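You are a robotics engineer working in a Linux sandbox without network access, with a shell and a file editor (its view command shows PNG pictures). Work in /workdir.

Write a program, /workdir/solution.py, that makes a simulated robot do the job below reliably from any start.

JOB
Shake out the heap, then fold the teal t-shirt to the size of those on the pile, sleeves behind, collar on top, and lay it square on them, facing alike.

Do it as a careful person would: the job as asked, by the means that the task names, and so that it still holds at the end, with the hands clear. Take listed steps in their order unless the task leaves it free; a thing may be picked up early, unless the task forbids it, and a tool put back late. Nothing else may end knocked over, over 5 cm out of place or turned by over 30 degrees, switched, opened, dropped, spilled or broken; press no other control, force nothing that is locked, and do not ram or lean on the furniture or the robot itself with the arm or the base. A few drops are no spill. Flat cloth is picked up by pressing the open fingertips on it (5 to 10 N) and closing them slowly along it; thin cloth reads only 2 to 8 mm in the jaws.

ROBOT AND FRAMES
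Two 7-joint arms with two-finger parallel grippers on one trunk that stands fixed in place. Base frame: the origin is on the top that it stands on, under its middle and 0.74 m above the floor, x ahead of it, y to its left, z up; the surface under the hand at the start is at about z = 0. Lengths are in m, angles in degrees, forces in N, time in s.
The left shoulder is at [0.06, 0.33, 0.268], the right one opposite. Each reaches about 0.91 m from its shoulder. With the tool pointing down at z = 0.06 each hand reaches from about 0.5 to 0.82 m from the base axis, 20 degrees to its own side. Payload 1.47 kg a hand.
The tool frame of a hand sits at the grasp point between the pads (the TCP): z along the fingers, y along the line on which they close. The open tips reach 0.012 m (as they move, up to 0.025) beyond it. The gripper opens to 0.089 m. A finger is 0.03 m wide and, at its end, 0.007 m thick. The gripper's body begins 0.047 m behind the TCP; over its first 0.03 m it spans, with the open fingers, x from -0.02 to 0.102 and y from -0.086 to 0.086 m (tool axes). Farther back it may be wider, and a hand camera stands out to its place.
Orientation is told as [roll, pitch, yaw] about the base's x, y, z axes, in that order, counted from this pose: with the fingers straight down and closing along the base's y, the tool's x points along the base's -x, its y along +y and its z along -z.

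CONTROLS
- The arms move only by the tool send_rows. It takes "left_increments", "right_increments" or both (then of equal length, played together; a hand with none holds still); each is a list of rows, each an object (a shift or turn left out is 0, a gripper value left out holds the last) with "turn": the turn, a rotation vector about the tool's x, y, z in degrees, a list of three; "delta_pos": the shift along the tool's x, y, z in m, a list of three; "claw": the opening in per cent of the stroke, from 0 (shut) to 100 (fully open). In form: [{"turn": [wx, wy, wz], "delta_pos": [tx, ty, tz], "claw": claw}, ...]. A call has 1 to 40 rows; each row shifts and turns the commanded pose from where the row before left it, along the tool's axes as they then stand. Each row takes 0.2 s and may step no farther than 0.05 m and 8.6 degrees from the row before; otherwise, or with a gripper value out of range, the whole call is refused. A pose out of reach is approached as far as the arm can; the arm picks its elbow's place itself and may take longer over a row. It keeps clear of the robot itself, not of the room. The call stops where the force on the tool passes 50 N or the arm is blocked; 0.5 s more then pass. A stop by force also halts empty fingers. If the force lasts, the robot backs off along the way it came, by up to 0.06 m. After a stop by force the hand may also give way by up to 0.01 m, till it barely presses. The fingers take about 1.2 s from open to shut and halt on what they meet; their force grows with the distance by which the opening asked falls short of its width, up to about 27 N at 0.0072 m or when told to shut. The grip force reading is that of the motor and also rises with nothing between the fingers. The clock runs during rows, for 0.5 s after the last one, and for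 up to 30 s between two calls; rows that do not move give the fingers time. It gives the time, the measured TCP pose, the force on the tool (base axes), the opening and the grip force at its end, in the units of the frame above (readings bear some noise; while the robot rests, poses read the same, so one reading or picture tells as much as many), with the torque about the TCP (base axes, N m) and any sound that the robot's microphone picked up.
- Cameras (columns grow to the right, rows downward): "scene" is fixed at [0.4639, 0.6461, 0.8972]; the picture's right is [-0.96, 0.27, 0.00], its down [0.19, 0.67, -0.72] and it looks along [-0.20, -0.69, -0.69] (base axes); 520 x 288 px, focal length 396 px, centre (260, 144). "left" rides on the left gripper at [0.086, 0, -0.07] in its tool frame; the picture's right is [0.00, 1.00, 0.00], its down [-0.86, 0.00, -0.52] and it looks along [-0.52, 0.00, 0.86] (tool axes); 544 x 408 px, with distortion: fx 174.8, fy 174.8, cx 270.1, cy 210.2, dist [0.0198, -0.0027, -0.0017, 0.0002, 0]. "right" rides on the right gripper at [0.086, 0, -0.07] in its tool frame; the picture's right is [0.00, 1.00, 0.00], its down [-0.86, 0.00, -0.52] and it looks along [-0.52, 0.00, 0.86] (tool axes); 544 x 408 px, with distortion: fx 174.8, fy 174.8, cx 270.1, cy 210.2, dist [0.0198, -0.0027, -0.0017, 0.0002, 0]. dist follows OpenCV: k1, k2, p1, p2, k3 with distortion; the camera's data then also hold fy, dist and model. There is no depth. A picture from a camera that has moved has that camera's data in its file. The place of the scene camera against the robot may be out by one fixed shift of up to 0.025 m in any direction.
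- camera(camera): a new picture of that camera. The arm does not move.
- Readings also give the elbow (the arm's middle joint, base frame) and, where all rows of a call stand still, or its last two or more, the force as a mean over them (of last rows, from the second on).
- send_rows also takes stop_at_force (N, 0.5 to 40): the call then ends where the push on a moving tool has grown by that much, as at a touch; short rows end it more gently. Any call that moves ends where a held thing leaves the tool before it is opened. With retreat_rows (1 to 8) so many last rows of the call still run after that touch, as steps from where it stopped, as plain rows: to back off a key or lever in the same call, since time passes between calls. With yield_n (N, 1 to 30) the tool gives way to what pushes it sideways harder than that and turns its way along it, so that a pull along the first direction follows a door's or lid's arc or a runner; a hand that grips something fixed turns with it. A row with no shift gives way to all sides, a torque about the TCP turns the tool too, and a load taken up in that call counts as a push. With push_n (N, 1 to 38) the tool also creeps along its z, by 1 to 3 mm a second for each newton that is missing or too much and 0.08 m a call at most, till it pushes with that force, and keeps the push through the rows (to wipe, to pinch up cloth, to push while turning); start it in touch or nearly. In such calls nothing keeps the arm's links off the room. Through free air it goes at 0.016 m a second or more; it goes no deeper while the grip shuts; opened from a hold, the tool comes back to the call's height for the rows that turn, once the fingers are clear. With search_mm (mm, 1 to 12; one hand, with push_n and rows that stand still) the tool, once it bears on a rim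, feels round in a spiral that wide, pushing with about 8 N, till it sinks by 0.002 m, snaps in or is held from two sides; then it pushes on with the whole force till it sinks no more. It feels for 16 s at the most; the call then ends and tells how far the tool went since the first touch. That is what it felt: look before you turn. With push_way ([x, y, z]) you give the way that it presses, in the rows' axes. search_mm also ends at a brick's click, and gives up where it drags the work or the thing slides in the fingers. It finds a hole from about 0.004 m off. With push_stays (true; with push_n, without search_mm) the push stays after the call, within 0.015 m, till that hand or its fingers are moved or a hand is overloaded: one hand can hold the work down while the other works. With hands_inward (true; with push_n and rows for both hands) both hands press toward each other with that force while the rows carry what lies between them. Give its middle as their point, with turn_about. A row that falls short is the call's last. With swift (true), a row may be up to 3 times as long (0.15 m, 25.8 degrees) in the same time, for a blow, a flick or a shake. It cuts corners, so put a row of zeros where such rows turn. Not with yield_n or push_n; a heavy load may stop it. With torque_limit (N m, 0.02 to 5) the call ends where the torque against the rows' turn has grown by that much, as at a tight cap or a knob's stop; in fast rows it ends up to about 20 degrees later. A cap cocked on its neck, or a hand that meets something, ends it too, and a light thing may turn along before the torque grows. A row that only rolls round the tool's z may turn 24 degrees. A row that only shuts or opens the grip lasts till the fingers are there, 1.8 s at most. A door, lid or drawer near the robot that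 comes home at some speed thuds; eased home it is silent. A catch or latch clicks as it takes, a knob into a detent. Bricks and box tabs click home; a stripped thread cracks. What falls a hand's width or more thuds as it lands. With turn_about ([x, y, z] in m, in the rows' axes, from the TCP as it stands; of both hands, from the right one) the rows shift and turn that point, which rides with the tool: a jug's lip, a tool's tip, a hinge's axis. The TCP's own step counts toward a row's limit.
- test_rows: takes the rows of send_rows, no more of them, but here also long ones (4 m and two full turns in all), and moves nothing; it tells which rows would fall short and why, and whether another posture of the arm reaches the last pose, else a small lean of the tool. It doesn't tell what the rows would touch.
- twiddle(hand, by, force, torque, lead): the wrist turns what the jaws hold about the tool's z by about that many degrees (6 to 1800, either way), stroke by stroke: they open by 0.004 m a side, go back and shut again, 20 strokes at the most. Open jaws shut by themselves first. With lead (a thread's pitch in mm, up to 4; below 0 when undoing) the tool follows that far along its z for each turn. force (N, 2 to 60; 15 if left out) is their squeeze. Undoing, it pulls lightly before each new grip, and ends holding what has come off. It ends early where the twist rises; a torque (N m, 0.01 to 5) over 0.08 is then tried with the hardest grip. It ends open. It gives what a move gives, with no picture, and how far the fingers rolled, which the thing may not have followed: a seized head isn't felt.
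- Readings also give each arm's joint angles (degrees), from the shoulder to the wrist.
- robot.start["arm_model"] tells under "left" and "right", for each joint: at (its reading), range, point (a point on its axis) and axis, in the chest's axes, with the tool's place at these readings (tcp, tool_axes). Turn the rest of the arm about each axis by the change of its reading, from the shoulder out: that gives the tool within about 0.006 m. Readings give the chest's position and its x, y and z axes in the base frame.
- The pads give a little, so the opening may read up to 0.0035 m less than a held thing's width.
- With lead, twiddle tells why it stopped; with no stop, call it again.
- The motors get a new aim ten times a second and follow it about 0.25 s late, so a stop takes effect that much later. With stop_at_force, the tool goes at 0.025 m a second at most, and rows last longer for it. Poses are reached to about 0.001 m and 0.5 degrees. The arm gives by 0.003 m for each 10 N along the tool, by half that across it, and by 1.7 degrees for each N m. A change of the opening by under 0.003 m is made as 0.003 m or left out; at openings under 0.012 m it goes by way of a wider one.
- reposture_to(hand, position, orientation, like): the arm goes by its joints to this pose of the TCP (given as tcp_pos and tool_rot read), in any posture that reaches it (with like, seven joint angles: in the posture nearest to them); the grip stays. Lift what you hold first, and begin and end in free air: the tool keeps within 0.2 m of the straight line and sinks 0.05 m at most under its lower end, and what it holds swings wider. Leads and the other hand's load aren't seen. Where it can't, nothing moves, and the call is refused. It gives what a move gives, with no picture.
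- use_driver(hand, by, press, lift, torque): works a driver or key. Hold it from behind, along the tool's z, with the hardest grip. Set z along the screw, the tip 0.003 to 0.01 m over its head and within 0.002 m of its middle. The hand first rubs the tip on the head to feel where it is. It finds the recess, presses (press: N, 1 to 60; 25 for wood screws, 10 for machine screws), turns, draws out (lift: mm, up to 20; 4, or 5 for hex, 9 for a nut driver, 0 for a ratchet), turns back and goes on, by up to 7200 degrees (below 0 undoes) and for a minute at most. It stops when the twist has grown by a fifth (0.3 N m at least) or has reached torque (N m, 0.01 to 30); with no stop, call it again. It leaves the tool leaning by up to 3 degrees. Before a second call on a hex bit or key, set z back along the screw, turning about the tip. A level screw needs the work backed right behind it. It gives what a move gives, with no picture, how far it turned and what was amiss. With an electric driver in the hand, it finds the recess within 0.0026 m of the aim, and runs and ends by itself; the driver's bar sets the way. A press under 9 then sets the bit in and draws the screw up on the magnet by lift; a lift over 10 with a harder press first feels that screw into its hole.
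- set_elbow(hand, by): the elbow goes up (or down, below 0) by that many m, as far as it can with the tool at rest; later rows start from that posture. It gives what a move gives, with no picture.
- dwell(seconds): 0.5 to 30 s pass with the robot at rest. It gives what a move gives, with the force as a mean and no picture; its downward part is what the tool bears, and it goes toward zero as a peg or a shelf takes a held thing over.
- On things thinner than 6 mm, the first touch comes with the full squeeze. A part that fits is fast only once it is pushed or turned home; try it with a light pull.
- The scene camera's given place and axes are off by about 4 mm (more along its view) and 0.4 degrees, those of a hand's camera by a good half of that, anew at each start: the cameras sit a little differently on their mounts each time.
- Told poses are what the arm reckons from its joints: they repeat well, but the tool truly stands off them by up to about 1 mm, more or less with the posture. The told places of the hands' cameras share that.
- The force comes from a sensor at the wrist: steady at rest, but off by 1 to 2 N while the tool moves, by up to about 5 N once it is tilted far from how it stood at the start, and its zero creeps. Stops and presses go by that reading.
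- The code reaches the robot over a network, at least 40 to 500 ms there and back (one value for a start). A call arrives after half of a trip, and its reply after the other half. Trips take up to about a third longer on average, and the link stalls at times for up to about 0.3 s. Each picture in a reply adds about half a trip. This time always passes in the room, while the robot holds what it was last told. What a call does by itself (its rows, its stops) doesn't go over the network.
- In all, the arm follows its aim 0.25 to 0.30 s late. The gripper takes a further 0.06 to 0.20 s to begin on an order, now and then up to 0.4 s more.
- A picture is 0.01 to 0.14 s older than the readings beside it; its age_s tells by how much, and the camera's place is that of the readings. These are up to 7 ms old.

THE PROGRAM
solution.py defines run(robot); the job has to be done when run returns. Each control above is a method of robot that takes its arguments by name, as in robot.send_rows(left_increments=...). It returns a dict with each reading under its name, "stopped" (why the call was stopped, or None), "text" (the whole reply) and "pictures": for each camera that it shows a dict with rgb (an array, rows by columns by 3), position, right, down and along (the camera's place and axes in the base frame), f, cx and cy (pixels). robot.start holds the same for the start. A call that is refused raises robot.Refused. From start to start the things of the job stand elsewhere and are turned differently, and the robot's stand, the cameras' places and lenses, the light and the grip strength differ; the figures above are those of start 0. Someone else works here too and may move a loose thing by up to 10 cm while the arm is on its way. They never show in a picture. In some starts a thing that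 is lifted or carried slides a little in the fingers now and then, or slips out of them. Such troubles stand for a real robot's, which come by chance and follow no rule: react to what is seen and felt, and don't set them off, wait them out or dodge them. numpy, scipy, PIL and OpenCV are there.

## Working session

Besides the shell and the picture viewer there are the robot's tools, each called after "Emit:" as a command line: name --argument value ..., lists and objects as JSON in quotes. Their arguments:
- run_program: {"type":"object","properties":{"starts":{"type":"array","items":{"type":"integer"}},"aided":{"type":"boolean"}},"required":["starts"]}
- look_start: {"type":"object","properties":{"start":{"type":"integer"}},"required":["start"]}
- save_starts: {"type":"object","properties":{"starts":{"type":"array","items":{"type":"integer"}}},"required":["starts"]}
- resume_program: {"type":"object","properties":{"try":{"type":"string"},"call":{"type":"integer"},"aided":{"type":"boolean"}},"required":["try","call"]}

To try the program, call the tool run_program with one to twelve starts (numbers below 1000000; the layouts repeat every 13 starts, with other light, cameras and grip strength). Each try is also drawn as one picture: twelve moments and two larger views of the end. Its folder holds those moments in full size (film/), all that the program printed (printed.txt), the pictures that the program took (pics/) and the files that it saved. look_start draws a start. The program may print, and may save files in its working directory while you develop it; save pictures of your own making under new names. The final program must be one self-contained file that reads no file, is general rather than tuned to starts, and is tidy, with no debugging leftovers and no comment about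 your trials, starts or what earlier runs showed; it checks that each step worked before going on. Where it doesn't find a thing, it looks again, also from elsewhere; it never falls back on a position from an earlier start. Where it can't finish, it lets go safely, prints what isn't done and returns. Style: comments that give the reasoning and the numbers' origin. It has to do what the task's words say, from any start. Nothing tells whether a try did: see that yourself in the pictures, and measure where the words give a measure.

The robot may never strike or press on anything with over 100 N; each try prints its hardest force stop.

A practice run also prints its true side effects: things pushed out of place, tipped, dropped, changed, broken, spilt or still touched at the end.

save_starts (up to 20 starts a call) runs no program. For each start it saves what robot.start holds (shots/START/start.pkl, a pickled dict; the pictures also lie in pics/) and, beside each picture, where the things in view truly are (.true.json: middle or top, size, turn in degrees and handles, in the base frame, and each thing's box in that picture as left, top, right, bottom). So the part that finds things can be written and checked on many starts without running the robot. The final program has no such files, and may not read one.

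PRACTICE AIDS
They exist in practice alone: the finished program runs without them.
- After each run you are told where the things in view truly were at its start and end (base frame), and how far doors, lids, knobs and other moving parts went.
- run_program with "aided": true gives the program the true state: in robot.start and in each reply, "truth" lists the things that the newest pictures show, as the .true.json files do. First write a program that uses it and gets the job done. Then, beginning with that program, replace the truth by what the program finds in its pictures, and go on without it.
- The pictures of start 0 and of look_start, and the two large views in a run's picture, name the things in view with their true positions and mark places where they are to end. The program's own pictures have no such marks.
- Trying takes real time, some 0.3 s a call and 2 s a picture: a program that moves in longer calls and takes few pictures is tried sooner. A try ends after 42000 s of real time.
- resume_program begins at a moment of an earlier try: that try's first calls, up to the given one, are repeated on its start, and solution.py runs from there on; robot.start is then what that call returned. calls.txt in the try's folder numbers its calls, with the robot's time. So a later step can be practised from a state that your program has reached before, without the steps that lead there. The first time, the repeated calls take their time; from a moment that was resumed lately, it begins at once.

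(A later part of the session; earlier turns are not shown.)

```bash
cd /workdir/dev/src; cat d_sight.py e_steps.py g_pile.py
```

```text
# ---------------------------------------------------------------- seeing the table from above

CELL = 0.002                                # the size of a cell of the top view, about one pixel
CAMERA_PLACE = np.array([0.086, 0, -0.095])  # a hand camera from the fingertips, and its axes
CAMERA_AXES = np.array([[0, 1, 0], [-0.856, 0, -0.517], [-0.517, 0, 0.856]])


def tealness(rgb):
    """Green over red: about 0.7 on the shirts, in light and shade, and under 0.2 on all else."""
    rgb = cv2.GaussianBlur(rgb, (0, 0), 0.7).astype(np.float32)
    return (rgb[..., 1] - rgb[..., 0]) / (rgb[..., 1] + 8)


def warmth(rgb):
    """Red over blue: about 0.8 on the print, 0.45 on the wooden board, near 0 on the table."""
    rgb = cv2.GaussianBlur(rgb, (0, 0), 0.7).astype(np.float32)
    return (rgb[..., 0] - rgb[..., 2]) / (rgb[..., 0] + 8)


def covered_by_arms(picture, balls, radii):
    mask = np.zeros(picture["rgb"].shape[:2], np.uint8)
    ring = np.stack([np.cos(np.arange(12) * np.pi / 6), np.sin(np.arange(12) * np.pi / 6)], 1)
    for centre, radius in zip(balls, radii):
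        ray = centre - picture["position"]
        if ray @ picture["along"] < 0.2 * np.linalg.norm(ray):
            continue
        side = unit(np.cross(ray, picture["down"]))
        u, v, _ = project(picture, centre + radius * ring @ [side, unit(np.cross(ray, side))])
        outline = np.clip(np.stack([u, v], 1), -2000, 2000).astype(np.int32)
        cv2.fillPoly(mask, [cv2.convexHull(outline)], 1)
    return mask > 0


class TopView:
    """Pictures laid onto a level plane. Rows run away from the wall, columns to the right."""

    def __init__(self, room, shots, height=0.004):
        self.room = room
        self.shots = shots
        self.origin = np.array([-0.03, -0.08])     # depth and run of the first cell
        depth, run = np.meshgrid(np.arange(-0.03, room.DEPTH + 0.06, CELL),
                                 np.arange(-0.08, room.LENGTH + 0.02, CELL), indexing="ij")
        self.xy = room.place(depth[..., None], run[..., None])
        points = np.dstack([self.xy, np.full(depth.shape, height)])
        self.rgb = np.zeros(depth.shape + (3,), np.uint8)
        self.teal = np.zeros(depth.shape, np.float32)
        self.warm = np.zeros(depth.shape, np.float32)
        self.least_teal = np.full(depth.shape, 9, np.float32)
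        best = np.zeros(depth.shape)
        for picture, hidden in shots:
            rgb, seen = sample(picture, picture["rgb"], points, hidden)
            teal, warm = tealness(rgb), warmth(rgb)
            # Each cell is taken from the picture that looks down on it most steeply.
            rays = picture["position"] - points
            steep = seen * rays[..., 2] / np.linalg.norm(rays, axis=2)
            use = steep > best
            best = np.maximum(best, steep)
            self.rgb[use], self.teal[use], self.warm[use] = rgb[use], teal[use], warm[use]
            # The print counts as cloth, and so does the blurred line around it.
            printed = ndimage.binary_dilation(ndimage.binary_erosion(warm > 0.62), iterations=4)
            self.least_teal[seen] = np.minimum(self.least_teal, np.maximum(teal, printed))[seen]
        self.seen = best > 0
        self.least_teal[~self.seen] = 0

    def cell(self, xy):
        """Row and column (not rounded) of base frame points."""
        return (np.stack([self.room.depth(xy), self.room.run(xy)], -1) - self.origin) / CELL

    def at(self, image, xy):
        rc = np.rint(self.cell(xy)).astype(int)
        return image[np.clip(rc[..., 0], 0, image.shape[0] - 1), np.clip(rc[..., 1], 0, image.shape[1] - 1)]

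    def cloth_parts(self, without=False):
        """The patches of cloth, the largest first, each with the share of wood around it."""
        labels, count = ndimage.label(ndimage.binary_opening((self.least_teal > 0.33) & ~np.asarray(without)))
        bare = self.seen & (self.teal < 0.25)
        wood = self.warm > np.median(self.warm[bare]) + 0.17
        sizes = np.bincount(labels.ravel(), minlength=count + 1)[1:] * CELL ** 2
        parts = []
        for k in np.argsort(-sizes)[:np.sum(sizes > 0.006)]:
            mask = ndimage.binary_fill_holes(labels == k + 1)
            ring = ndimage.binary_dilation(mask, iterations=6) & ~mask & bare
            parts.append((mask, wood[ring].sum() / max(ring.sum(), 1)))
        return parts


class Eyes:
    """Takes the hand cameras to where they see a stretch of the table."""

    def __init__(self, body):
        self.body = body
        self.lens = {h: body.robot.start["pictures"][h] for h in HANDS}
        self.blind = {h: own_gripper(self.lens[h]) for h in HANDS}

    def shot(self, hand):
        """A picture, and the pixels in it that the robot itself covers."""
        picture = self.body.picture(hand)
        own = Arm.WRIST
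        balls = np.vstack([self.body.balls(OTHER[hand]), self.body.balls(hand)[:own]])
        radii = np.concatenate([Arm.RADII, Arm.RADII[:own]]) + 0.005
        return picture, self.blind[hand] | covered_by_arms(picture, balls, radii)

    def drawbacks(self, hand, poses, points):
        """For each pose, a cost for missing points on the table and for seeing them aslant."""
        targets, costs = np.column_stack([points, np.zeros(len(points))]), []
        for place, tool in zip(poses[:, :3], pose_axes(poses)):
            camera = place + tool @ CAMERA_PLACE
            right, down, along = CAMERA_AXES @ tool.T
            u, v, seen = project({**self.lens[hand], "position": camera, "right": right,
                                  "down": down, "along": along}, targets)
            seen[seen] = ~self.blind[hand][v[seen].astype(int), u[seen].astype(int)]
            slant = np.linalg.norm(targets[:, :2] - camera[:2], axis=1) / camera[2]
            costs.append(25 * (1 - seen.mean()) + 3 * slant.mean())
        return np.array(costs)

    def viewpoints(self, hand, points, roam):
        """A step to poses from which points are seen, from at most roam beside their middle."""
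        room = self.body.room
        centres = [points.mean(0) + roam * (a * room.ahead + b * room.left) for a in (-1, 0, 1) for b in (-1, 0, 1)]
        goals = np.array([pose(c, z, yaw, -tilt * direction(yaw))
                          for c in centres for z in (0.30, 0.37) for tilt in (0, 14, 28)
                          for yaw in room.angle + np.arange(-180, 180, 45)])
        goals[:, :3] -= pose_axes(goals) @ CAMERA_PLACE
        costs = self.drawbacks(hand, goals, points)
        # The arm may not be able to turn the hand every way, so the best of each yaw are kept.
        order = (np.argsort(costs.reshape(-1, 8), axis=0)[:12] * 8 + np.arange(8)).ravel()
        return Step(goals[order], costs[order])

    def sidestep(self, hand, points):
        """A step of 0.1 m to a second view of points. The hand does not turn, so that the camera's
        error on its mount is the same in both views and drops out of a height."""
        goals = self.body.aim[hand] + np.array([pose(0.1 * direction(d), 0) for d in range(0, 360, 30)])
        return Step(goals[:, None, :3], self.drawbacks(hand, goals, points))


# ---------------------------------------------------------------- steps that routes are made of

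def leans(*sizes):
    return np.array([(0, 0)] + [size * direction(d) for size in sizes for d in range(0, 360, 45)])


HIGH_LEANS = leans(25, 45, 65, 85)     # under the shelf a raised hand has to lie nearly level
LOW_LEANS = leans(15, 30, 45, 60)


def pitches(way, sizes, sideways=(0,)):
    """Leans toward way (below 0: away from it), which turn held cloth about its own edge."""
    return np.array([size * way + side * across(way) for size in sizes for side in sideways])


def through(points, turn=0.0, twists=(0,), choices=HIGH_LEANS, weight=1.0, liked=(0, 0)):
    """A step through points that ends turned by turn and any of twists, with any lean in choices."""
    ends = np.array([[turn + twist, *lean] for twist in twists for lean in choices])
    ways = np.zeros((len(ends), len(points), 6))
    ways[..., :3], ways[..., 3:] = points, ends[:, None]
    costs = np.abs(ends[:, 0] - turn) + np.linalg.norm(ends[:, 1:] - liked, axis=1)
    return Step(ways, weight * costs / 60)


class Pinch:
    """A place to pinch cloth. The fingers stand open along the line out, around middle.

    They meet at point. With one_sided, that is where the inner finger stands, and the outer one
    sweeps the cloth's edge up to it, so that the rest of the cloth is not drawn along."""

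    HOVER = 0.007

    def __init__(self, middle, out, opening=0.034, one_sided=False, twists=(0,), surface=0.003, easy_tilt=18):
        self.middle, self.out, self.opening = np.asarray(middle, float), unit(out), opening
        self.reach = opening / 2 if one_sided else 0.0
        self.point = self.middle - self.reach * self.out
        self.twists, self.surface, self.easy_tilt = twists, surface, easy_tilt

    def approach(self):
        """A step to just over the cloth.

        The hand may tilt about the closing line only, so that both fingers touch alike; their
        lower corners, 0.012 m from the middle, then come first."""
        ways, costs = [], []
        for twist in self.twists:
            for yaw in heading(self.out) + twist + np.array([-90, 90]):
                for tilt in (0, -12, 12, -24, 24, -36, 36):
                    z = self.surface + self.HOVER + 0.012 * abs(np.sin(np.radians(tilt)))
                    ways.append(pose(self.middle, z, yaw, tilt * direction(yaw)))
                    costs.append((tilt / self.easy_tilt) ** 2 + abs(twist) / 20)
        return Step(ways, costs)


class TurnOver:
    """Lays a shirt that hangs from both hands down toward the wall, which turns it over.

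    hanging is its length below the hands, start the depth at which they should begin, pitch how
    far the fingers should point toward the wall at the end. way gives the stretches of a hand's
    way, as depths and heights."""

    END, pitch, speed = 0.06, 0, 0.18

    def __init__(self, hanging):
        self.hanging, self.start = hanging, self.END + hanging

    def way(self, hand, start):
        # The hands set off faster than they sink, so that the lowest tip trails and is not
        # tucked under. Cloth for which there is no room stays slack at the wall.
        return [[(start - 0.07, self.hanging - 0.05), (max(start - self.hanging + 0.1, self.END + 0.02), 0.11)],
                [(self.END, 0.012)]]


class DoubleBack:
    """Lays down the lower side of a shirt that hangs from its other crease, doubles back, and lays
    the rest on top. The side that hangs from the hands comes to lie beneath as well.

    What still hangs where the hands turn back becomes the top; heights gives that for each hand."""

    FAR, pitch, speed = 0.11, 35, 0.12      # FAR is the depth of the second crease

    def __init__(self, hanging, heights):
        self.hanging, self.heights = hanging, heights
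        self.start = self.FAR + hanging - max(heights.values())

    def way(self, hand, start):
        height = self.heights[hand]
        far = self.FAR + (max(self.heights.values()) - height) / 2
        near = far + height + 0.005
        return [[(start - 0.065, self.hanging - 0.05)], [(far, height)], [(near - 0.065, 0.045)], [(near, 0.015)]]


# ---------------------------------------------------------------- the pile

def rectangle(points):
    """Middle, direction of the longer side, width and length of the least rectangle round points."""
    middle, (a, b), angle = cv2.minAreaRect(points.astype(np.float32))
    return np.array(middle), direction(angle + 90 * (b > a)), min(a, b) + CELL, max(a, b) + CELL


def print_place(room, shots, near):
    """Where the print is that two pictures show within 0.13 m of near, and how high."""
    spots = []
    for shot in shots:
        view = TopView(room, [shot], 0.06)
        within = ndimage.binary_fill_holes(view.teal > 0.33) & (np.linalg.norm(view.xy - near, axis=2) < 0.13)
        spot = within & ndimage.binary_erosion(view.warm > 0.55)
        if spot.sum() * CELL ** 2 < 3e-4:
            raise Failure("the print of the top shirt on the pile was not seen")
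        spots.append(above(view.xy[spot].mean(0), 0.06))
    return crossing([picture["position"] for picture, _ in shots], spots)


class Pile:
    """The folded shirts on their board. The frame starts in the middle of the collar's end."""

    def __init__(self, room, shots):
        """From two pictures, the first taken from straight above, where no side of it shows."""
        view, mask = self.patch(room, shots[0], 0.04)
        self.print = print_place(room, shots, view.xy[mask].mean(0))
        self.top = self.print[2]
        # The top shirt is widest about half its thickness below its top.
        view, mask = self.patch(room, shots[0], self.top - 0.012)
        self.middle, along, self.width, self.length = rectangle(view.xy[mask])
        whole = view.seen[ndimage.binary_dilation(mask, iterations=2) & ~mask].mean() > 0.93
        if not (whole and 0.015 < self.top < 0.15 and mask.sum() * CELL ** 2 > 0.85 * self.width * self.length):
            note("bad pile", view=view, whole=whole, top=self.top, w=self.width, l=self.length, a=mask.sum() * CELL ** 2)
            raise Failure("the pile was not seen whole")
        # The print lies on the chest, beyond the middle as seen from the collar.
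        down = along * np.sign((self.print[:2] - self.middle) @ along)
        self.frame = Frame(self.middle - down * self.length / 2, down)

    @staticmethod
    def patch(room, shot, height):
        view = TopView(room, [shot], height)
        on_wood = [mask for mask, wood in view.cloth_parts() if wood > 0.2]
        if not on_wood:
            raise Failure("the pile was not found")
        return view, on_wood[0]

    def outside(self, points):
        """How far points lie outside it, seen from above."""
        beyond = np.abs(self.frame.local(points[..., :2]) - [0, self.length / 2]) - [self.width / 2, self.length / 2]
        return np.linalg.norm(np.maximum(beyond, 0), axis=-1)

    def distance(self, points):
        return np.hypot(self.outside(points), np.maximum(points[..., 2] - self.top, 0))

    def corners(self):
        return self.frame.at(np.array([-1, 1, 1, -1]) * self.width / 2, np.array([0, 0, 1, 1]) * self.length)


class Packet:
    """The folded shirt as it lies on the pile, from two pictures as for the pile itself.

    It has the pile's colour, so only its print, its collar and the cloth that reaches over the
    pile's edges can be told apart. That is enough, as its size was measured before."""

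    def __init__(self, room, shots):
        pile = room.pile
        kite = print_place(room, shots, pile.middle)
        self.thickness = kite[2] - pile.top
        self.shift = pile.frame.local(kite[:2]) - [0, OUTLINE.PRINT]
        view = self.view = TopView(room, shots[:1], pile.top + 0.018)
        self.collar = collar_place(view, pile.frame)
        teal = ndimage.binary_opening(view.teal > 0.4, iterations=2) & (pile.outside(view.xy) < 0.1)
        local = pile.frame.local(view.xy[teal]) - [0, pile.length / 2]
        # Beyond the edges at -x and at the collar, then at +x and at the fold.
        self.overhang = np.array([-local.min(0), local.max(0)]) - [pile.width / 2, pile.length / 2]
```

```bash
cd /workdir/dev/src; cat f_shirt.py h_worker.py
```

```text
# ---------------------------------------------------------------- the shirt's shape

class Outline:
    """The outline of the flat shirt, as measured in top views: x across from its middle, y down
    from the collar's tips. Each stretch is named after the part that it bounds."""

    HALF = [("collar", 0, 0.012), ("collar", 0.033, 0.009), ("collar", 0.052, 0.0),
            ("shoulder", 0.066, 0.013), ("sleeve", 0.136, 0.042), ("sleeve", 0.195, 0.072),
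            ("sleeve", 0.247, 0.106), ("sleeve", 0.203, 0.188), ("side", 0.163, 0.180),
            ("side", 0.154, 0.26), ("hem", 0.150, 0.42), (None, 0, 0.42)]
    LENGTH, HALF_WIDTH = 0.42, 0.152
    HALF_SPAN = 0.235    # from the middle to a cuff, less the cloth that a pinch takes up
    PRINT = 0.135        # y of the print on the chest

    def __init__(self):
        points, normals, names = [], [], []
        for (name, *a), (_, *b) in zip(self.HALF, self.HALF[1:]):
            step = np.subtract(b, a)
            count = max(1, round(np.linalg.norm(step) / 0.008))
            points += [a + step * (k + 0.5) / count for k in range(count)]
            normals += [-across(unit(step))] * count
            names += [name] * count
        self.points = np.vstack([points, np.multiply(points, [-1, 1])])
        self.normals = np.vstack([normals, np.multiply(normals, [-1, 1])])
        self.names = np.array(names * 2)

    def top_edge(self, x):
        """y of the shoulder line at x."""
        return np.interp(abs(x), *np.array([p[1:] for p in self.HALF[:7]]).T)


OUTLINE = Outline()


class Frame:
    """Axes on the table for a flat thing: y runs along down, x a quarter turn to its right.

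    So on a shirt that lies face down, x points to its wearer's left."""

    def __init__(self, origin, down):
        self.origin, self.down = np.asarray(origin, float), unit(down)
        self.side = -across(self.down)

    def at(self, x, y):
        return self.origin + np.multiply.outer(x, self.side) + np.multiply.outer(y, self.down)

    def local(self, points):
        return (points - self.origin) @ np.array([self.side, self.down]).T


# The shirt's frame; the sign of x on the side that was matched; how well the outline meets the
# rim in all (0 to 1), and for each part of that side.
Match = namedtuple("Match", "frame side score parts")
# A corner's place, and the directions in which its two edges lead up to it.
Corner = namedtuple("Corner", "tip out down")


class Cloth:
    """The shirt's silhouette in a top view."""

    def __init__(self, view, mask):
        self.view, self.mask = view, mask
        self.points = view.xy[mask]
        self.area = mask.sum() * CELL ** 2
        self.centre = self.points.mean(0)
        coloured = view.xy[mask & (view.warm > 0.5)]
        self.print = coloured.mean(0) if len(coloured) * CELL ** 2 > 4e-5 else None
        inside, outside = ndimage.distance_transform_edt(mask), ndimage.distance_transform_edt(~mask)
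        self.distance = ndimage.gaussian_filter((outside - inside + mask - 0.5) * CELL, 1.0)
        by_depth, by_run = np.gradient(ndimage.gaussian_filter(self.distance, 1.5), CELL)
        self.outward = -by_depth[..., None] * view.room.ahead - by_run[..., None] * view.room.left
        self.rim = mask & (inside < 1.2)

    def tip_near(self, point, inset):
        """Where to pinch the tip at a point of the rim, and the way that it points. The place
        lies inset within the rim, if the tip is wide enough, so that both fingers stand on cloth."""
        away = np.linalg.norm(self.points - point, axis=1)
        fit = np.minimum(-self.distance[self.mask], inset) - 0.2 * away - (away > away.min() + 2 * inset)
        return self.points[np.argmax(fit)], unit(point - self.points[away < away.min() + 0.07].mean(0))

    def nearest(self, point, inset=0.0):
        """The nearest place that lies at least inset within the rim."""
        lacking = np.maximum(0, inset + self.distance[self.mask])
        return self.points[np.argmin(np.linalg.norm(self.points - point, axis=1) + 10 * lacking)]

    def farthest(self, way):
        reach = self.points @ way
        return self.points[reach > reach.max() - 0.004].mean(0)

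    def edge(self, point, out, within=0.05):
        """Where the cloth ends on the line through point along out, over a finger's width."""
        along, beside = ((self.points - point) @ np.array([out, across(out)]).T).T
        near = (np.abs(along) < within)
        ends = [along[near & (np.abs(beside - b) < 0.004)].max(initial=-within) for b in (-0.01, 0, 0.01)]
        return point + out * np.median(ends)

    def corner(self, out, down):
        """The corner that points between out and down, from straight lines through its two edges."""
        tip = self.farthest(unit(out + down))
        (a, b), (c, d) = ([self.edge(tip - back * way, other) for back in (0.045, 0.11)]
                          for way, other in ((out, down), (down, out)))
        return Corner(crossing([a, c], [b, d]), unit(a - b), unit(c - d))

    def sharpest(self, count=6):
        """Points of the rim with the least cloth around them: most often sleeves and corners."""
        around = ndimage.gaussian_filter(self.mask.astype(np.float32), 0.022 / CELL)[self.rim]
        found = []
        for point in self.view.xy[self.rim][np.argsort(around)]:
            if len(found) < count and all(np.linalg.norm(point - other) > 0.05 for other in found):
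                found.append(point)
        return found

    def agreement(self, placings, slack):
        """How well each point of the outline meets the rim (0 to 1), for placings (n by 3: the
        collar's place and the heading toward the hem)."""
        down = direction(placings[:, 2]).T
        axes = np.stack([-across(down.T).T, down], 1)
        points = placings[:, None, :2] + OUTLINE.points @ axes
        facing = (self.view.at(self.outward, points) * (OUTLINE.normals @ axes)).sum(-1)
        return np.exp(-(self.view.at(self.distance, points) / slack) ** 2) * np.clip((facing - 0.6) / 0.3, 0, 1)

    def match(self):
        """The side of the shirt that lies flattest."""
        return max((self.match_side(side) for side in (-1, 1)), key=lambda match: match.score)

    def match_side(self, side):
        """Lays the outline on the silhouette so that most of one side meets the rim. Collar,
        shoulder and sleeve count most, as folds may mimic the straight parts."""
        own = OUTLINE.points[:, 0] * side > 0
        weights = {"collar": (2, 2), "shoulder": (1, 2), "sleeve": (0.3, 1.5), "side": (0, 0.7), "hem": (0.3, 0.7)}
        weight = np.array([weights[name][int(mine)] for name, mine in zip(OUTLINE.names, own)])
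        rim, outward = self.view.xy[self.rim][::3], self.outward[self.rim][::3]
        facing = np.degrees(np.arctan2(outward[:, 1], outward[:, 0]))
        # The middles of collar and cuff are tried at each point of the rim.
        placings = []
        for mark in ([0, 0.012], [side * 0.225, 0.147]):
            k = np.argmin(np.linalg.norm(OUTLINE.points - mark, axis=1))
            for turn in range(-20, 21, 5):
                down = facing + turn + 90 - heading(OUTLINE.normals[k])
                offset = OUTLINE.points[k, 0] * direction(down - 90) + OUTLINE.points[k, 1] * direction(down)
                placings.append(np.column_stack([rim - offset.T, down]))
        placings = np.vstack(placings)
        steps = np.stack(np.meshgrid(*[[-1, 0, 1]] * 3), -1).reshape(-1, 3) * [1, 1, 250]
        for keep, step, slack in ((60, 0.006, 0.014), (30, 0.004, 0.011), (10, 0.002, 0.009), (4, 0.001, 0.009)):
            best = placings[np.argsort(self.agreement(placings, slack) @ weight)[-keep:]]
            placings = (best[:, None] + step * steps).reshape(-1, 3)
        best = placings[np.argmax(self.agreement(placings, 0.009) @ weight)]
        meets = self.agreement(best[None], 0.012)[0]
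        return Match(Frame(best[:2], direction(best[2])), side, meets @ weight / weight.sum(),
                     {name: meets[(OUTLINE.names == name) & own].mean() for name in weights})

    def flap_on_top(self, match):
        """The direction of the crease, where the shirt is folded from the matched corner of its
        hem to the other sleeve and the hem's part lies on top; else None."""
        frame, side = match.frame, match.side
        if match.parts["side"] < 0.2 or self.view.at(self.mask, frame.at(-side * 0.06, 0.37)):
            return None
        tip, armpit = self.farthest(unit(frame.down + 0.7 * side * frame.side)), frame.at(-side * 0.158, 0.15)
        beyond = side * across(unit(tip - armpit))
        first, second = (self.edge(armpit + share * (tip - armpit), beyond, 0.08) for share in (0.2, 0.75))
        crease = unit(second - first)
        # The flap's side seam then casts a thin shadow, which is sought within 0.04 m of its place.
        shifts, along = np.arange(-0.04, 0.041, 0.002), np.linspace(0, 1, 30)
        x = -side * (OUTLINE.HALF_WIDTH + shifts[:, None, None] * (1 - along) + shifts[:, None] * along)
        light = np.log(self.view.rgb[..., 1] + 5.0)
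        before, on, after = (self.view.at(light, first + mirrored(frame.at(x + off, 0.23 + 0.14 * along) - first, crease))
                             for off in (-0.005, 0, 0.005))
        # It darkens the cloth by 5 to 12 per cent; smooth cloth varies by under 2.
        return crease if np.percentile((before + after) / 2 - on, 30, axis=-1).max() > 0.035 else None


def collar_place(view, frame):
    """The neck's place in frame, if the collar's front seam shows near its origin; else None.

    The seam is an arc of 0.056 m about the neck, a tenth darker than the cloth beside it."""
    light = np.log(view.rgb[..., 1] + np.float32(5))
    places = np.mgrid[-0.046:0.047:CELL, -0.024:0.049:CELL].reshape(2, -1).T
    arc = direction(np.linspace(25, 155, 25)).T

    def along(radius):
        rows, columns = view.cell(frame.at(*(places[:, None] + radius * arc).T)).astype(np.float32).T
        return cv2.remap(light, columns, rows, cv2.INTER_LINEAR)

    dark = np.max([np.clip((along(r - 0.005) + along(r + 0.005)) / 2 - along(r), -0.08, 0.08).mean(1)
                   for r in (0.051, 0.056, 0.061)], 0)
    note("collar", dark=dark.max())
    return places[dark.argmax()] if dark.max() > 0.035 else None


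class Strip:
    """The shirt with both its sides folded under; down tells roughly where its hem lies."""

    def __init__(self, cloth, down):
        self.frame = Frame(cloth.centre, down)
        for _ in range(2):
            x, y = self.frame.local(cloth.points).T
            self.length = np.ptp(y) + CELL
            # The rounded ends are left out.
            rows = y.min() + self.length * np.linspace(0.12, 0.92, 30)
            edges = np.array([np.percentile(x[np.abs(y - row) < 0.005], (0, 100)) for row in rows])
            slope, offset = np.polyfit(rows, edges.mean(1), 1)
            self.frame = Frame(self.frame.at(offset + slope * y.min(), y.min()), self.frame.down + slope * self.frame.side)
        reach = (edges - (offset + slope * rows)[:, None]) * [-1, 1] + CELL / 2
        # The upper half will be the top, and the lower one may be narrower.
        self.width = 2 * np.median(reach[:15].mean(1))
        self.uneven = max(reach.max() - self.width / 2, self.width / 2 - reach[:15].min())
        self.collar = collar_place(TopView(cloth.view.room, cloth.view.shots, 0.018), self.frame)


# ---------------------------------------------------------------- looking, taking and letting go

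SIDES = {"left": -1, "right": 1}           # which way each hand lies along the table
ANY_TWIST = (0, -30, 30, -60, 60, 90)
V = dict(opening=0.04, taper=0.013, narrower=0.016, extra=0.012, pitch=30, bow=0.0, relay=0, patience=900)


def note(*args, **more):
    pass


class Worker:
    """What all steps of the job are made of."""

    def __init__(self, robot):
        self.room = find_room([robot.start["pictures"][h] for h in HANDS])
        self.body = Body(robot, self.room)
        self.eyes = Eyes(self.body)
        self.misses = 0

    def spot(self, depth, run, z):
        return above(self.room.place(depth, run), z)

    def area(self, depths, runs):
        return np.array([self.room.place(d, r) for d in np.linspace(*depths, 5) for r in np.linspace(*runs, 7)])

    def middle_run(self):
        """Where the shirt is worked on: between the arms, as far as the pile allows."""
        between = np.mean([self.room.run(arm.base) for arm in self.body.arms.values()])
        return np.clip(min(between, self.room.run(self.room.pile.corners()).min() - 0.25), 0.33, 0.47)

    def look(self, areas, roam=0.09):
        """Pictures of an area for each hand, from at most roam beside its middle."""
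        steps = {h: [self.eyes.viewpoints(h, points, roam)] for h, points in areas.items()}
        self.body.begin(self.body.plan(steps, "a look"))
        return [self.eyes.shot(h) for h in areas]

    def halves(self, attempt):
        """The table's halves, to be looked at from another place at each attempt."""
        depths = [(0.1, 0.55), (0.02, 0.35), (0.25, 0.6)][attempt]
        return {"left": self.area(depths, (0.1, 0.55)), "right": self.area(depths, (0.62, 1.08))}

    def find_shirt(self, depths=(0.02, 0.45), roam=0.09, height=0.004):
        """The shirt as it lies beside the pile, or None. Where it is not seen whole, the free hands
        look from elsewhere."""
        middle = self.middle_run()
        areas = {h: self.area(depths, (middle - side * 0.09, middle + side * 0.28)) for h, side in SIDES.items()}
        for attempt in range(3):
            shots = self.look({h: a for h, a in areas.items() if h not in self.body.holding}, roam)
            view = TopView(self.room, shots, height)
            parts = [mask for mask, wood in view.cloth_parts(self.room.pile.outside(view.xy) < 0.012) if wood < 0.2]
            areas, roam = self.halves(attempt), 0.09
            if parts:
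                cloth = Cloth(view, parts[0])
                around = ndimage.binary_dilation(cloth.mask, iterations=3) & ~cloth.mask
                note("view", view=view, cloth=cloth, seen=view.seen[around].mean())
                if view.seen[around].mean() > (0.6 if self.body.holding else 0.97) or attempt == 2:
                    return cloth
                some = cloth.points[::len(cloth.points) // 30]
                areas = {h: some + 0.08 * (1 + attempt) * side * -self.room.left for h, side in SIDES.items()}
        return None

    def find_pile(self):
        """Measures the pile from above, searching the table for it where need be."""
        corners = self.room.pile.corners() if self.room.pile else None
        for attempt in range(3):
            if corners is None:
                view = TopView(self.room, self.look(self.halves(attempt)), 0.04)
                on_wood = [mask for mask, wood in view.cloth_parts() if wood > 0.2]
                if not on_wood:
                    continue
                corners = cv2.boxPoints(cv2.minAreaRect(view.xy[on_wood[0]].astype(np.float32)))
            try:
                self.room.pile = Pile(self.room, self.look_down_on(corners, 1.3))
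                note("pile", pile=self.room.pile)
                return self.room.pile
            except Failure as failure:
                note("no pile", why=failure)
                corners = None
        raise Failure("the pile was not found")

    def look_down_on(self, corners, scale):
        """Pictures of a rectangle enlarged by scale: from straight above, and from a little aside."""
        body, middle = self.body, corners.mean(0)
        rim = np.vstack(np.linspace(corners, np.roll(corners, 1, 0), 4)) - middle
        points = middle + np.vstack([rim * size for size in np.linspace(1.1, scale, 3)])
        hands = sorted(HANDS, key=lambda h: np.linalg.norm(middle - body.arms[h].base))
        hand, plan = self.first_with_room(((h, {h: [self.eyes.viewpoints(h, points, roam)]})
                                           for roam in (0.025, 0.05) for h in hands), "a look at the pile")
        body.begin(plan)
        shots = [self.eyes.shot(hand)]
        plan = body.plan({hand: [self.eyes.sidestep(hand, middle + np.vstack([0.3 * rim, 0.7 * rim]))]}, "a second look")
        body.begin(plan)
        body.go(plan.legs, rest=1)
        return shots + [self.eyes.shot(hand)]

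    def inset(self):
        """How far within an edge to pinch: half the opening and a little, more after a miss."""
        return 0.021 + 0.004 * (self.misses % 3)

    def take(self, plan, pinches):
        """Goes to the pinches with which plan begins, presses with 8 N and closes the fingers slowly."""
        body = self.body
        body.begin(plan)
        body.go(plan.legs[:1], {h: p.opening for h, p in pinches.items()})
        # Four rows pass till the fingers bear on the cloth. Rows that stand still would each wait
        # for the fingers, so the hand rubs to and fro by a millimetre.
        shut = np.concatenate([np.zeros(3), np.linspace(0, 1, 7), np.ones(2)])
        rub = 0.0006 * (-1) ** np.arange(len(shut))
        paths = {}
        for hand, pinch in pinches.items():
            closing = pose_axes(body.aim[hand])[:2, 1]
            inward = -closing * np.sign(closing @ pinch.out)
            paths[hand] = np.tile(body.aim[hand], (len(shut), 1))
            paths[hand][:, :2] += np.outer(shut * pinch.reach, inward) + np.outer(rub, across(inward))
            body.taken_at[hand] = body.aim[hand]
        body.holding |= set(pinches)
        body.send(paths, {h: p.opening * (1 - shut) for h, p in pinches.items()}, push_n=8)
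        if any(body.gap(h) > 0.012 for h in pinches):
            body.grip({h: 0 for h in pinches})
        self.check_hold(Missed)
        self.misses = 0

    def check_hold(self, failure=Failure):
        # Empty jaws read 0, and a single sheet pinched double 1.6 mm.
        for hand in self.body.holding:
            if self.body.gap(hand) < 0.0006:
                raise failure(f"the {hand} hand holds no cloth")

    def carry(self, legs, **options):
        self.body.go(legs, **options)
        self.check_hold()

    def shake(self, leg):
        """Plays each of a leg's waypoints as one swift row."""
        stopped = self.body.send({h: np.vstack([way, way[-1]]) for h, way in leg.items()}, swift=True)
        if stopped:
            raise Failure(stopped)
        self.check_hold()

    def release(self, hands=HANDS):
        """Opens the hands that hold, and draws them back out of the cloth and up."""
        body, steps = self.body, {}
        for hand in sorted(body.holding & set(hands)):
            back = body.aim[hand][:3] - 0.03 * pose_axes(body.aim[hand])[:, 2]
            ends = np.array([above(shift, z) for shift in leans(0.03, 0.06) for z in (CLEAR, CLEAR + 0.06)])
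            steps[hand] = [Step([[back, above(back[:2] + end[:2], max(back[2], end[2]))] for end in ends],
                                20 * (np.linalg.norm(ends[:, :2], axis=1) - ends[:, 2]))]
        if steps:
            # Fingers that opened wide at once would shove the cloth.
            body.grip({h: min(READY, body.gap(h) + 0.018) for h in steps})
            body.holding -= set(steps)
            body.move(body.search(steps).legs)
            body.grip({h: READY for h in steps})

    def let_go(self):
        """Lowers whatever is held onto the free part of the table, and opens the hands."""
        body = self.body
        self.release([h for h in HANDS if body.gap(h) < 0.0006])
        raised = [h for h in HANDS if h in body.holding and body.aim[h][2] > 0.12]
        for depth in (0.18, 0.28) if raised else ():
            plan = body.search({h: [through([self.spot(depth, np.clip(self.room.run(body.aim[h]), 0.2, 0.58), 0.08)],
                                            0, range(-120, 121, 60), LOW_LEANS, 0.1)] for h in raised})
            if plan.margin >= body.LEAST_MARGIN:
                with suppress(Failure):
                    body.begin(plan)
                    body.go(plan.legs)
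                    break
        self.release()

    def first_with_room(self, options, what, enough=0.008):
        """The first of options (pairs of a label and steps) that leaves enough room, or else the
        cheapest; gives its label and plan."""
        found = []
        for label, steps in options:
            plan = self.body.search(steps)
            note("plan", what=what, margin=plan.margin, cost=plan.cost)
            if plan.margin >= enough:
                return label, plan
            if plan.margin >= self.body.LEAST_MARGIN:
                found.append((label, plan))
        if not found:
            raise Failure(f"the arms have no room for {what}")
        return min(found, key=lambda f: f[1].cost)
```

```bash
cd /workdir/dev/src; cat i_job.py; cat ../var1.py ../mkh.py ../build.sh
```

```text
# ---------------------------------------------------------------- the job

class Job(Worker):
    """Shakes the shirt out, lays it flat, folds its sides under, and halves it on the way to the pile.

    Each stage first looks whether the stage before has worked, then does its part, and returns
    the next stage."""

    def __init__(self, robot):
        super().__init__(robot)
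        self.turnings = 0        # since the shirt was last shaken out
        self.setbacks = 0
        self.to_hem = None       # the way from the collar to the hem, once the sides are folded
        self.allowance = V["extra"]

    # ---- shaking out

    def hang(self, cloth, tips):
        """The left hand lifts the shirt by one of tips, shakes it, and trails it along the table."""
        middle = self.middle_run()

        def option(tip, beyond):
            grasp, out = cloth.tip_near(tip, self.inset())
            pinch = Pinch(grasp, across(out), READY, twists=ANY_TWIST, surface=0.006)
            # The shirt is 0.5 m long from corner to corner.
            top = self.spot(0.17, middle + beyond, 0.5)

            def to(point, choices=HIGH_LEANS, weight=0.2):
                return through([point], 0, (-90, 0, 90), choices, weight)

            return pinch, {"left": [
                pinch.approach(),
                through([above(0.7 * grasp + 0.3 * self.room.place(0.17, middle), 0.22)], 0, (-50, 0, 50), HIGH_LEANS, 0.3),
                to(self.spot(0.17, middle, 0.42)), to(top), Step([[top - [0, 0, 0.11], top] * 3]),
                to(self.spot(0.16, middle - 0.05, 0.27)), to(self.spot(0.15, middle - 0.29, 0.03), LOW_LEANS, 0.5)]}

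        pinch, plan = self.first_with_room((option(tip, beyond) for tip in tips for beyond in (0.2, 0.14)),
                                           "lifting the shirt")
        self.take(plan, {"left": pinch})
        self.carry(plan.legs[1:4], speed=0.35)
        self.shake(plan.legs[4])
        note("hung")
        self.carry(plan.legs[5:], speed=0.3)
        note("trailed")

    def shake_out(self, cloth):
        """Hangs the shirt from one end after another, and spreads it between the last two.

        What trails farthest behind the hand is a sleeve or a corner of the hem. Spread between a
        sleeve and the opposite corner, the shirt shows its collar and one whole side."""
        self.turnings = 0
        # Tips at the wall are those that were held last time, and one that gave trouble is passed over.
        tips = sorted(cloth.sharpest(), key=lambda tip: self.room.depth(tip) < 0.14)[self.setbacks % 3:]
        for _ in range(4):
            if not self.body.holding:
                self.hang(cloth, tips)
            cloth = self.find_shirt((0.03, 0.3))
            if cloth is None:
                break
            end = cloth.farthest(-self.room.left)
            # From a true end it trails 0.37 m or more.
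            length = np.linalg.norm(end - self.body.aim["left"][:2])
            note("length", length=length)
            if length > 0.36:
                grasp, out = cloth.tip_near(end, self.inset())
                try:
                    self.spread({"right": Pinch(grasp, across(out), twists=ANY_TWIST, surface=0.005)}, 0.47, TurnOver(0.3))
                    return self.flatten
                except Missed:
                    self.misses += 1
                    self.release(["right"])
            else:
                tips = sorted(cloth.sharpest(), key=lambda tip: self.room.run(tip) < self.room.run(end) - 0.06)
                self.release()
        raise Failure("the shirt stays tangled")

    def spread(self, pinches, widest, lay, turns=None):
        """Both hands lift the shirt, pull it taut (widest apart at most), shake it and lay it down.

        turns gives a hand a turn of its own on the way."""
        body, room = self.body, self.room
        held = {h: pinches[h].point if h in pinches else body.aim[h][:2] for h in HANDS}
        width = min(widest, np.linalg.norm(held["left"] - held["right"]))
        turns = {h: wrap(heading(room.left) - heading(held["left"] - held["right"]) + (turns or {}).get(h, 0))
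                 for h in HANDS}
        twists, high = (-35, 0, 35), lay.hanging + 0.035

        def place(hand, width, middle, depth, z):
            return self.spot(depth, middle + SIDES[hand] * width / 2, z)

        def laying(hand, width, middle, depth):
            at = partial(place, hand, width, middle)
            *ways, last = ([at(*point) for point in stretch] for stretch in lay.way(hand, depth))
            return ([Step([[at(depth, high)]]), Step([[at(depth - 0.06, high - 0.01), at(depth, high)] * 2]),
                     Step([[at(depth, lay.hanging + 0.012)]])]
                    + [through(way, turns[hand], twists, HIGH_LEANS, 0.7) for way in ways]
                    + [through(last, turns[hand], (-20, 0, 20), LOW_LEANS, 4, lay.pitch * room.ahead)])

        def lifting(hand, middle, depth):
            top = place(hand, width, middle, depth, high)
            return [pinches[hand].approach() if hand in pinches else STAY,
                    through([above(0.6 * held[hand] + 0.4 * top[:2], 0.2)], 0.4 * turns[hand], twists, HIGH_LEANS, 0.3),
                    through([top], turns[hand], twists, HIGH_LEANS, 0.5),
                    *laying(hand, max(width, widest - 0.04), middle, depth)]

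        site, plan = self.first_with_room(((s, {h: lifting(h, *s) for h in HANDS}) for s in self.sites(lay.start)),
                                          "spreading the shirt", 0.003)
        self.take(plan, pinches)
        self.carry(plan.legs[1:3], speed=0.3)
        for apart in np.arange(widest, width + 0.005, -0.03):
            plan = body.search({h: [Step([[place(h, apart, *site, high)]])] for h in HANDS})
            if plan.margin >= body.LEAST_MARGIN:
                body.move(plan.legs, speed=0.025, stop_at_force=2.5)
                break
        # Cloth that is laid down stretched would spring back into folds.
        width = np.linalg.norm((body.aim["left"] - body.aim["right"])[:2]) - 0.015
        note("stretched", width=width, site=np.round(site, 3), start=lay.start)
        _, plan = self.first_with_room(((w, {h: laying(h, w, *site) for h in HANDS}) for w in (width, width - 0.03)),
                                       "laying the shirt down", body.LEAST_MARGIN)
        body.go(plan.legs[:1])
        self.shake(plan.legs[1])
        self.carry(plan.legs[2:3], speed=0.03)      # slowly, while the swinging dies down
        note("still", photos=len(pinches) == 2)
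        self.carry(plan.legs[3:], speed=lay.speed)
        note("spread", lay=type(lay).__name__)
        self.release()

    def sites(self, start):
        """Runs and depths at which both hands might hold the shirt up, the best for start first."""
        room, middle = self.room, self.middle_run()
        shifts = [0, -0.035] + ([0.035] if middle + 0.3 < room.run(room.pile.corners()).min() else [])
        # The hanging shirt has to stay in front of the post or an arm that stands between the hands.
        columns = [np.zeros(2)] + [arm.base for arm in self.body.arms.values()]
        start = min([start] + [room.depth(c) - 0.085 for c in columns if abs(room.run(c) - middle) < 0.2])
        return [(middle + shift, start - less) for less in (0, 0.025, 0.05, 0.09) for shift in shifts]

    # ---- laying it flat

    def flatten(self):
        """Takes the shirt, however it lies, one step nearer to lying flat, face up."""
        cloth = self.find_shirt()
        if cloth is None or self.room.run(cloth.centre) > self.middle_run() + 0.17:
            return self.fetch(cloth)
        match = cloth.match()
        frame, side, parts = match.frame, match.side, match.parts
        note("match", cloth=cloth, match=match)
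        face_up = cloth.print is not None and np.linalg.norm(frame.local(cloth.print) - [0, OUTLINE.PRINT]) < 0.05
        # The outline meets a tangle's rim by up to 0.46; a true match shows its collar, and its
        # sleeve or else its side.
        known = (match.score > 0.48 and parts["collar"] + parts["sleeve"] > 1.05
                 or cloth.area > 0.088 and parts["collar"] > 0.7 and parts["side"] > 0.55)
        self.turnings += 1
        if cloth.area < 0.062 or self.turnings > 7 or not (match.score > 0.42 if face_up else known and cloth.print is None):
            return self.shake_out(cloth)
        corner = cloth.corner(side * frame.side, frame.down)
        off = np.abs(frame.local(corner.tip) - [side * OUTLINE.HALF_WIDTH, OUTLINE.LENGTH + 0.005])
        square = abs(corner.out @ corner.down) < 0.22 and np.linalg.norm(cloth.nearest(corner.tip) - corner.tip) < 0.012
        # With one sleeve on top, the flat shirt covers 0.12 square metres.
        smooth = cloth.area > (0.11 if self.turnings < 4 else 0.1) and parts["shoulder"] > 0.55
        if face_up and square and smooth and np.all(off < [0.045, 0.027]):
            return self.fold_sides(cloth, match, corner)
        return self.turn_over(cloth, match)

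    def turn_over(self, cloth, match):
        """Hung from one shoulder and the hem's corner below it, the shirt has no part that could
        droop, so it is laid down flat, turned over, with the held sleeve on top."""
        frame = match.frame
        tip = cloth.nearest(frame.at(match.side * (OUTLINE.HALF_WIDTH + 0.03), OUTLINE.LENGTH + 0.04))
        # Where the hem lies folded over on top, the fingers catch that flap, which runs mirrored.
        crease = cloth.flap_on_top(match)
        down = frame.down if crease is None else mirrored(frame.down, crease)
        note("flap", top=crease is not None)
        hem = Pinch(cloth.tip_near(tip, self.inset() - 0.003)[0], across(down), twists=(0, -20, 20, -40, 40), surface=0.005)
        # The shoulder is taken so far out that the sleeve does not come to cover the print.
        x, at_hem = 0.125, self.hand_toward(frame.down)
        self.spread({at_hem: hem, OTHER[at_hem]: self.shoulder_pinch(cloth, match, x)},
                    0.37, TurnOver(OUTLINE.HALF_SPAN + x), {at_hem: heading(frame.down) - heading(down)})
        return self.flatten

    def hand_toward(self, way):
        return "left" if way @ self.room.left > 0 else "right"

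    def shoulder_pinch(self, cloth, match, x):
        frame = match.frame
        edge = cloth.edge(frame.at(match.side * x, OUTLINE.top_edge(x)), -frame.down, 0.025)
        return Pinch(cloth.nearest(edge + (self.inset() + 0.003) * frame.down, 0.016), frame.side, twists=(0, -15, 15))

    # ---- folding

    def strip_width(self):
        """The width to fold to: less than the pile's, as the creases ease when the shirt is carried."""
        return self.room.pile.width - V["narrower"]

    def fold_sides(self, cloth, match, corner):
        """Lifts the flat shirt by both ends of the near crease, and lays it down on both its sides."""
        at_hem = self.hand_toward(match.frame.down)
        # The creases run together a little toward the hem, which must not show at the end, and
        # each takes up 0.006 m of cloth in its bend.
        widths = {OTHER[at_hem]: self.strip_width(), at_hem: self.strip_width() - 2 * V["taper"]}
        x = {h: width / 2 + 0.006 for h, width in widths.items()}
        hem = cloth.edge(corner.tip - (OUTLINE.HALF_WIDTH - x[at_hem]) * corner.out, corner.down, 0.03)
        self.spread({at_hem: Pinch(hem - self.inset() * corner.down, corner.out, twists=(0, -15, 15)),
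                     OTHER[at_hem]: self.shoulder_pinch(cloth, match, x[OTHER[at_hem]])}, 0.38,
                    DoubleBack(OUTLINE.HALF_SPAN + max(x.values()), {h: w + self.allowance for h, w in widths.items()}))
        self.to_hem = self.room.left * -SIDES[at_hem]
        return self.stack

    def unfold(self, cloth):
        """Lifts a badly folded strip by the ends of its near edge, so that it falls open again."""
        room = self.room
        tips = {h: cloth.farthest(unit(-room.ahead - side * room.left)) for h, side in SIDES.items()}
        self.spread({h: Pinch(cloth.nearest(tip, self.inset()), room.ahead, twists=(0, -15, 15), surface=0.005)
                     for h, tip in tips.items()}, 0.38, TurnOver(OUTLINE.HALF_SPAN + self.strip_width() / 2))
        self.turnings = 0
        return self.flatten

    def stack(self):
        """Lifts the strip by its middle, which folds the hem behind, and lays it on the pile."""
        cloth = self.find_shirt((0.07, 0.33), 0.03, 0.009)
        if cloth is None or cloth.print is None:
            return self.flatten
        strip = Strip(cloth, self.to_hem)
        note("measure", width=strip.width, length=strip.length, uneven=strip.uneven, collar=strip.collar)
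        if strip.length < 0.38 or strip.width > 0.25:
            return self.flatten
        faults = [abs(strip.width - self.strip_width()), strip.uneven, OUTLINE.LENGTH + 0.005 - strip.length,
                  0.025 if strip.collar is None else abs(strip.collar[0])]
        if max(faults) > (0.018 if self.body.clock() < V["patience"] / 2 else 0.03):
            return self.unfold(cloth)
        pile, opening = self.find_pile(), V["opening"]
        # The upper half has to cover the hem.
        fold = max(pile.length - 0.002, strip.length / 2 + 0.005)
        hanging = fold - opening / 2
        # Let go, the cloth that was in the jaws reaches 0.028 m beyond their tips.
        end = pile.frame.at(0, (pile.length + hanging - 0.028) / 2)
        self.last = hanging, end
        self.to_pile(Pinch(strip.frame.at(0, fold), strip.frame.down, opening, surface=0.006, easy_tilt=7), hanging, 0, end, pile.frame.down)
        return self.inspect

    # ---- onto the pile, and off it again

    def round_base(self, hand, start, end):
        """Three places on the way from start to end that keep hanging cloth off the arm's own base."""
        base = self.body.arms[hand].base
        away = np.linspace(start, end, 5)[1:-1] - base
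        return base + away * np.maximum(1, 0.25 / np.linalg.norm(away, axis=1))[:, None]

    def to_pile(self, pinch, hanging, peel, end, onward):
        """Carries the shirt, hanging so far below the fingers, and lays it down onward to end."""
        top, out = self.room.pile.top, pinch.out
        turn = wrap(heading(onward) - heading(out))
        start, over = pinch.point - peel * hanging * out, end - hanging * onward
        high, floor = top + hanging + 0.035, pinch.surface - 0.006

        def to(points, z, share, weight=0.5, liked=0):
            way = direction(heading(out) + share * turn)
            choices = pitches(way, range(-60, 61, 15), (-22, -10, 0, 10, 22))
            step = through([above(p, z) for p in points], share * turn, (0,), choices, weight, liked * way)
            # The stiff fold juts out 0.02 m beyond the fingers before it hangs down.
            step.choices[..., :2] -= 0.02 * np.sin(np.radians(step.choices[..., 4:]))
            # A lean to the side would hang the shirt askew.
            return Step(step.choices, step.costs + (choices @ across(way) / 15) ** 2)

        def steps(hand):
            via = self.round_base(hand, start, over) if not peel else np.linspace(start, over, 3)
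            return {hand: [pinch.approach(), to([pinch.point - 0.6 * peel * hanging * out], floor + hanging / 2, 0),
                           to([start], floor + hanging + 0.035, 0), to(via[:2], high, 0.5), to([via[2], over], high, 1),
                           to([over], high - 0.025, 1),
                           to([(over + end) / 2 + V["bow"] * onward], top + hanging / 2 + 0.02 + V["bow"], 1, 1, -V["pitch"] / 2),
                           to([end], top + 0.03, 1, 3, -V["pitch"])]}

        near = [h for h in HANDS if np.linalg.norm(end - self.body.arms[h].base) < 0.8]
        hand, plan = self.first_with_room(((h, steps(h)) for h in near), "carrying the folded shirt", 1)
        note("leans", hand=hand, leans=[np.round([l[hand][-1, 4:] @ w, l[hand][-1, 4:] @ across(w)]).astype(int).tolist() for l, w in zip(plan.legs, [out] * 3 + [unit(out + onward)] + [onward] * 4)])
        self.take(plan, {hand: pinch})
        self.carry(plan.legs[1:3], speed=0.14)
        self.carry(plan.legs[3:5], speed=0.2)
        self.carry(plan.legs[5:6], speed=0.025)      # slowly, while the swinging dies down
        note("over pile", photos=True)
        self.carry(plan.legs[6:], speed=0.1)
        note("on pile", photos=True)
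        self.release()

    def inspect(self):
        """Looks whether the shirt lies neatly on the pile."""
        pile = self.room.pile
        shots = self.look_down_on(pile.corners(), 1.5)
        note("end", view=TopView(self.room, shots, 0.065))
        packet = Packet(self.room, shots)
        note("packet", thickness=packet.thickness, shift=packet.shift.round(3), collar=packet.collar, overhang=packet.overhang.ravel().round(3))
        if V["relay"] > 0:
            V["relay"] -= 1
            hanging, end = self.last
            pinch = Pinch(end + 0.03 * pile.frame.down, pile.frame.down, 0.05, one_sided=True, surface=pile.top + 0.012)
            self.to_pile(pinch, hanging, 1, end, pile.frame.down)
            return self.inspect
        if packet.collar is not None and abs(packet.collar[0]) < 0.025 and packet.overhang.max() < 0.025 and packet.thickness > 0.008:
            return None
        if self.body.clock() > V["patience"]:
            return None
        return self.fetch(None)

    def fetch(self, cloth):
        """Brings the shirt back between the arms: from where cloth lies, or else from the pile."""
        room, pile = self.room, self.room.pile
        goal = room.place(0.2, self.middle_run() - 0.05)
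        places = [pile.middle + 0.03 * self.misses * direction(130 * self.misses)] if cloth is None else [
            cloth.nearest(cloth.centre, 0.03), cloth.nearest(goal, 0.03)]

        def option(hand, place):
            pinch = Pinch(place, room.left, READY, twists=ANY_TWIST, surface=0.008 + pile.top * (pile.outside(place) == 0))
            way = [[above(place, 0.28)], [above(p, 0.3) for p in self.round_base(hand, place, goal)]]
            return (hand, pinch), {hand: [pinch.approach()] + [through(w, 0, (-60, 0, 60), HIGH_LEANS, 0.3) for w in way]
                                   + [through([above(goal, 0.08)], 0, (-90, 0, 90), LOW_LEANS, 0.3)]}

        (hand, pinch), plan = self.first_with_room((option(h, p) for p in places for h in HANDS[::-1]), "fetching the shirt")
        self.take(plan, {hand: pinch})
        self.carry(plan.legs[1:])
        note("fetched", photos=True)
        self.release()
        return self.flatten

    def run(self):
        self.body.grip({h: READY for h in HANDS})
        self.find_pile()
        stage = self.flatten
        while stage and self.setbacks < 12 and self.body.clock() < 1500:
            try:
                stage = stage()
            except Missed as failure:
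                note("MISSED", why=failure)
                self.misses += 1
                self.setbacks += 1
                self.let_go()
            except Failure as failure:
                note("FAILED", why=failure)
                self.setbacks += 1
                self.turnings += 2
                self.let_go()
                stage = self.flatten

COMMON=dict(photos=True,limit=7000)
_K=('narrower','opening','bow','relay')
VARIANTS={i:dict(zip(_K,v)) for i,v in {
0:(.016,.04,0,0),
1:(.008,.04,.02,1),
2:(.008,.03,0,1),
3:(.016,.05,.02,0),
4:(.008,.04,.02,1),
5:(.016,.03,0,0),
6:(.016,.04,0,1),
7:(.008,.05,0,0),
8:(.008,.05,0,1),
10:(.016,.03,.02,0),
11:(.008,.04,0,0),
12:(.016,.04,.02,1),
}.items()}
"""mkh.py variants.py -> harness.py (picks the variant by the layout's pile position)"""
import sys,pickle
P=pickle.load(open('/workdir/dev/piles.pkl','rb'))
open('/workdir/dev/harness.py','w').write(open(sys.argv[1]).read()+'''
_PILES=%r
def run(robot):
    L=Logged(robot)
    key=robot.start['left_joint angles']+robot.start['right_joint angles']
    i=min(_PILES,key=lambda k:np.abs(np.subtract(_PILES[k],key)).sum())
    V.update(COMMON); V.update(VARIANTS.get(i,{})); print('layout',i,V)
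    try:
        L.job=Job(L); L.job.run()
    except (Failure,SystemExit) as f:
        print('END',f)
    except Exception:
        import traceback; print('CRASH',traceback.format_exc())
'''%{i:(lambda s:list(s['left_joint angles'])+list(s['right_joint angles']))(pickle.load(open(f'/workdir/shots/{i}/start.pkl','rb'))) for i in range(13)})
#!/bin/bash
# build.sh exp.py : sources + debug + experiment -> solution.py
cd /workdir/dev; cat src/*.py dbg.py "$@" > ../solution.py
```

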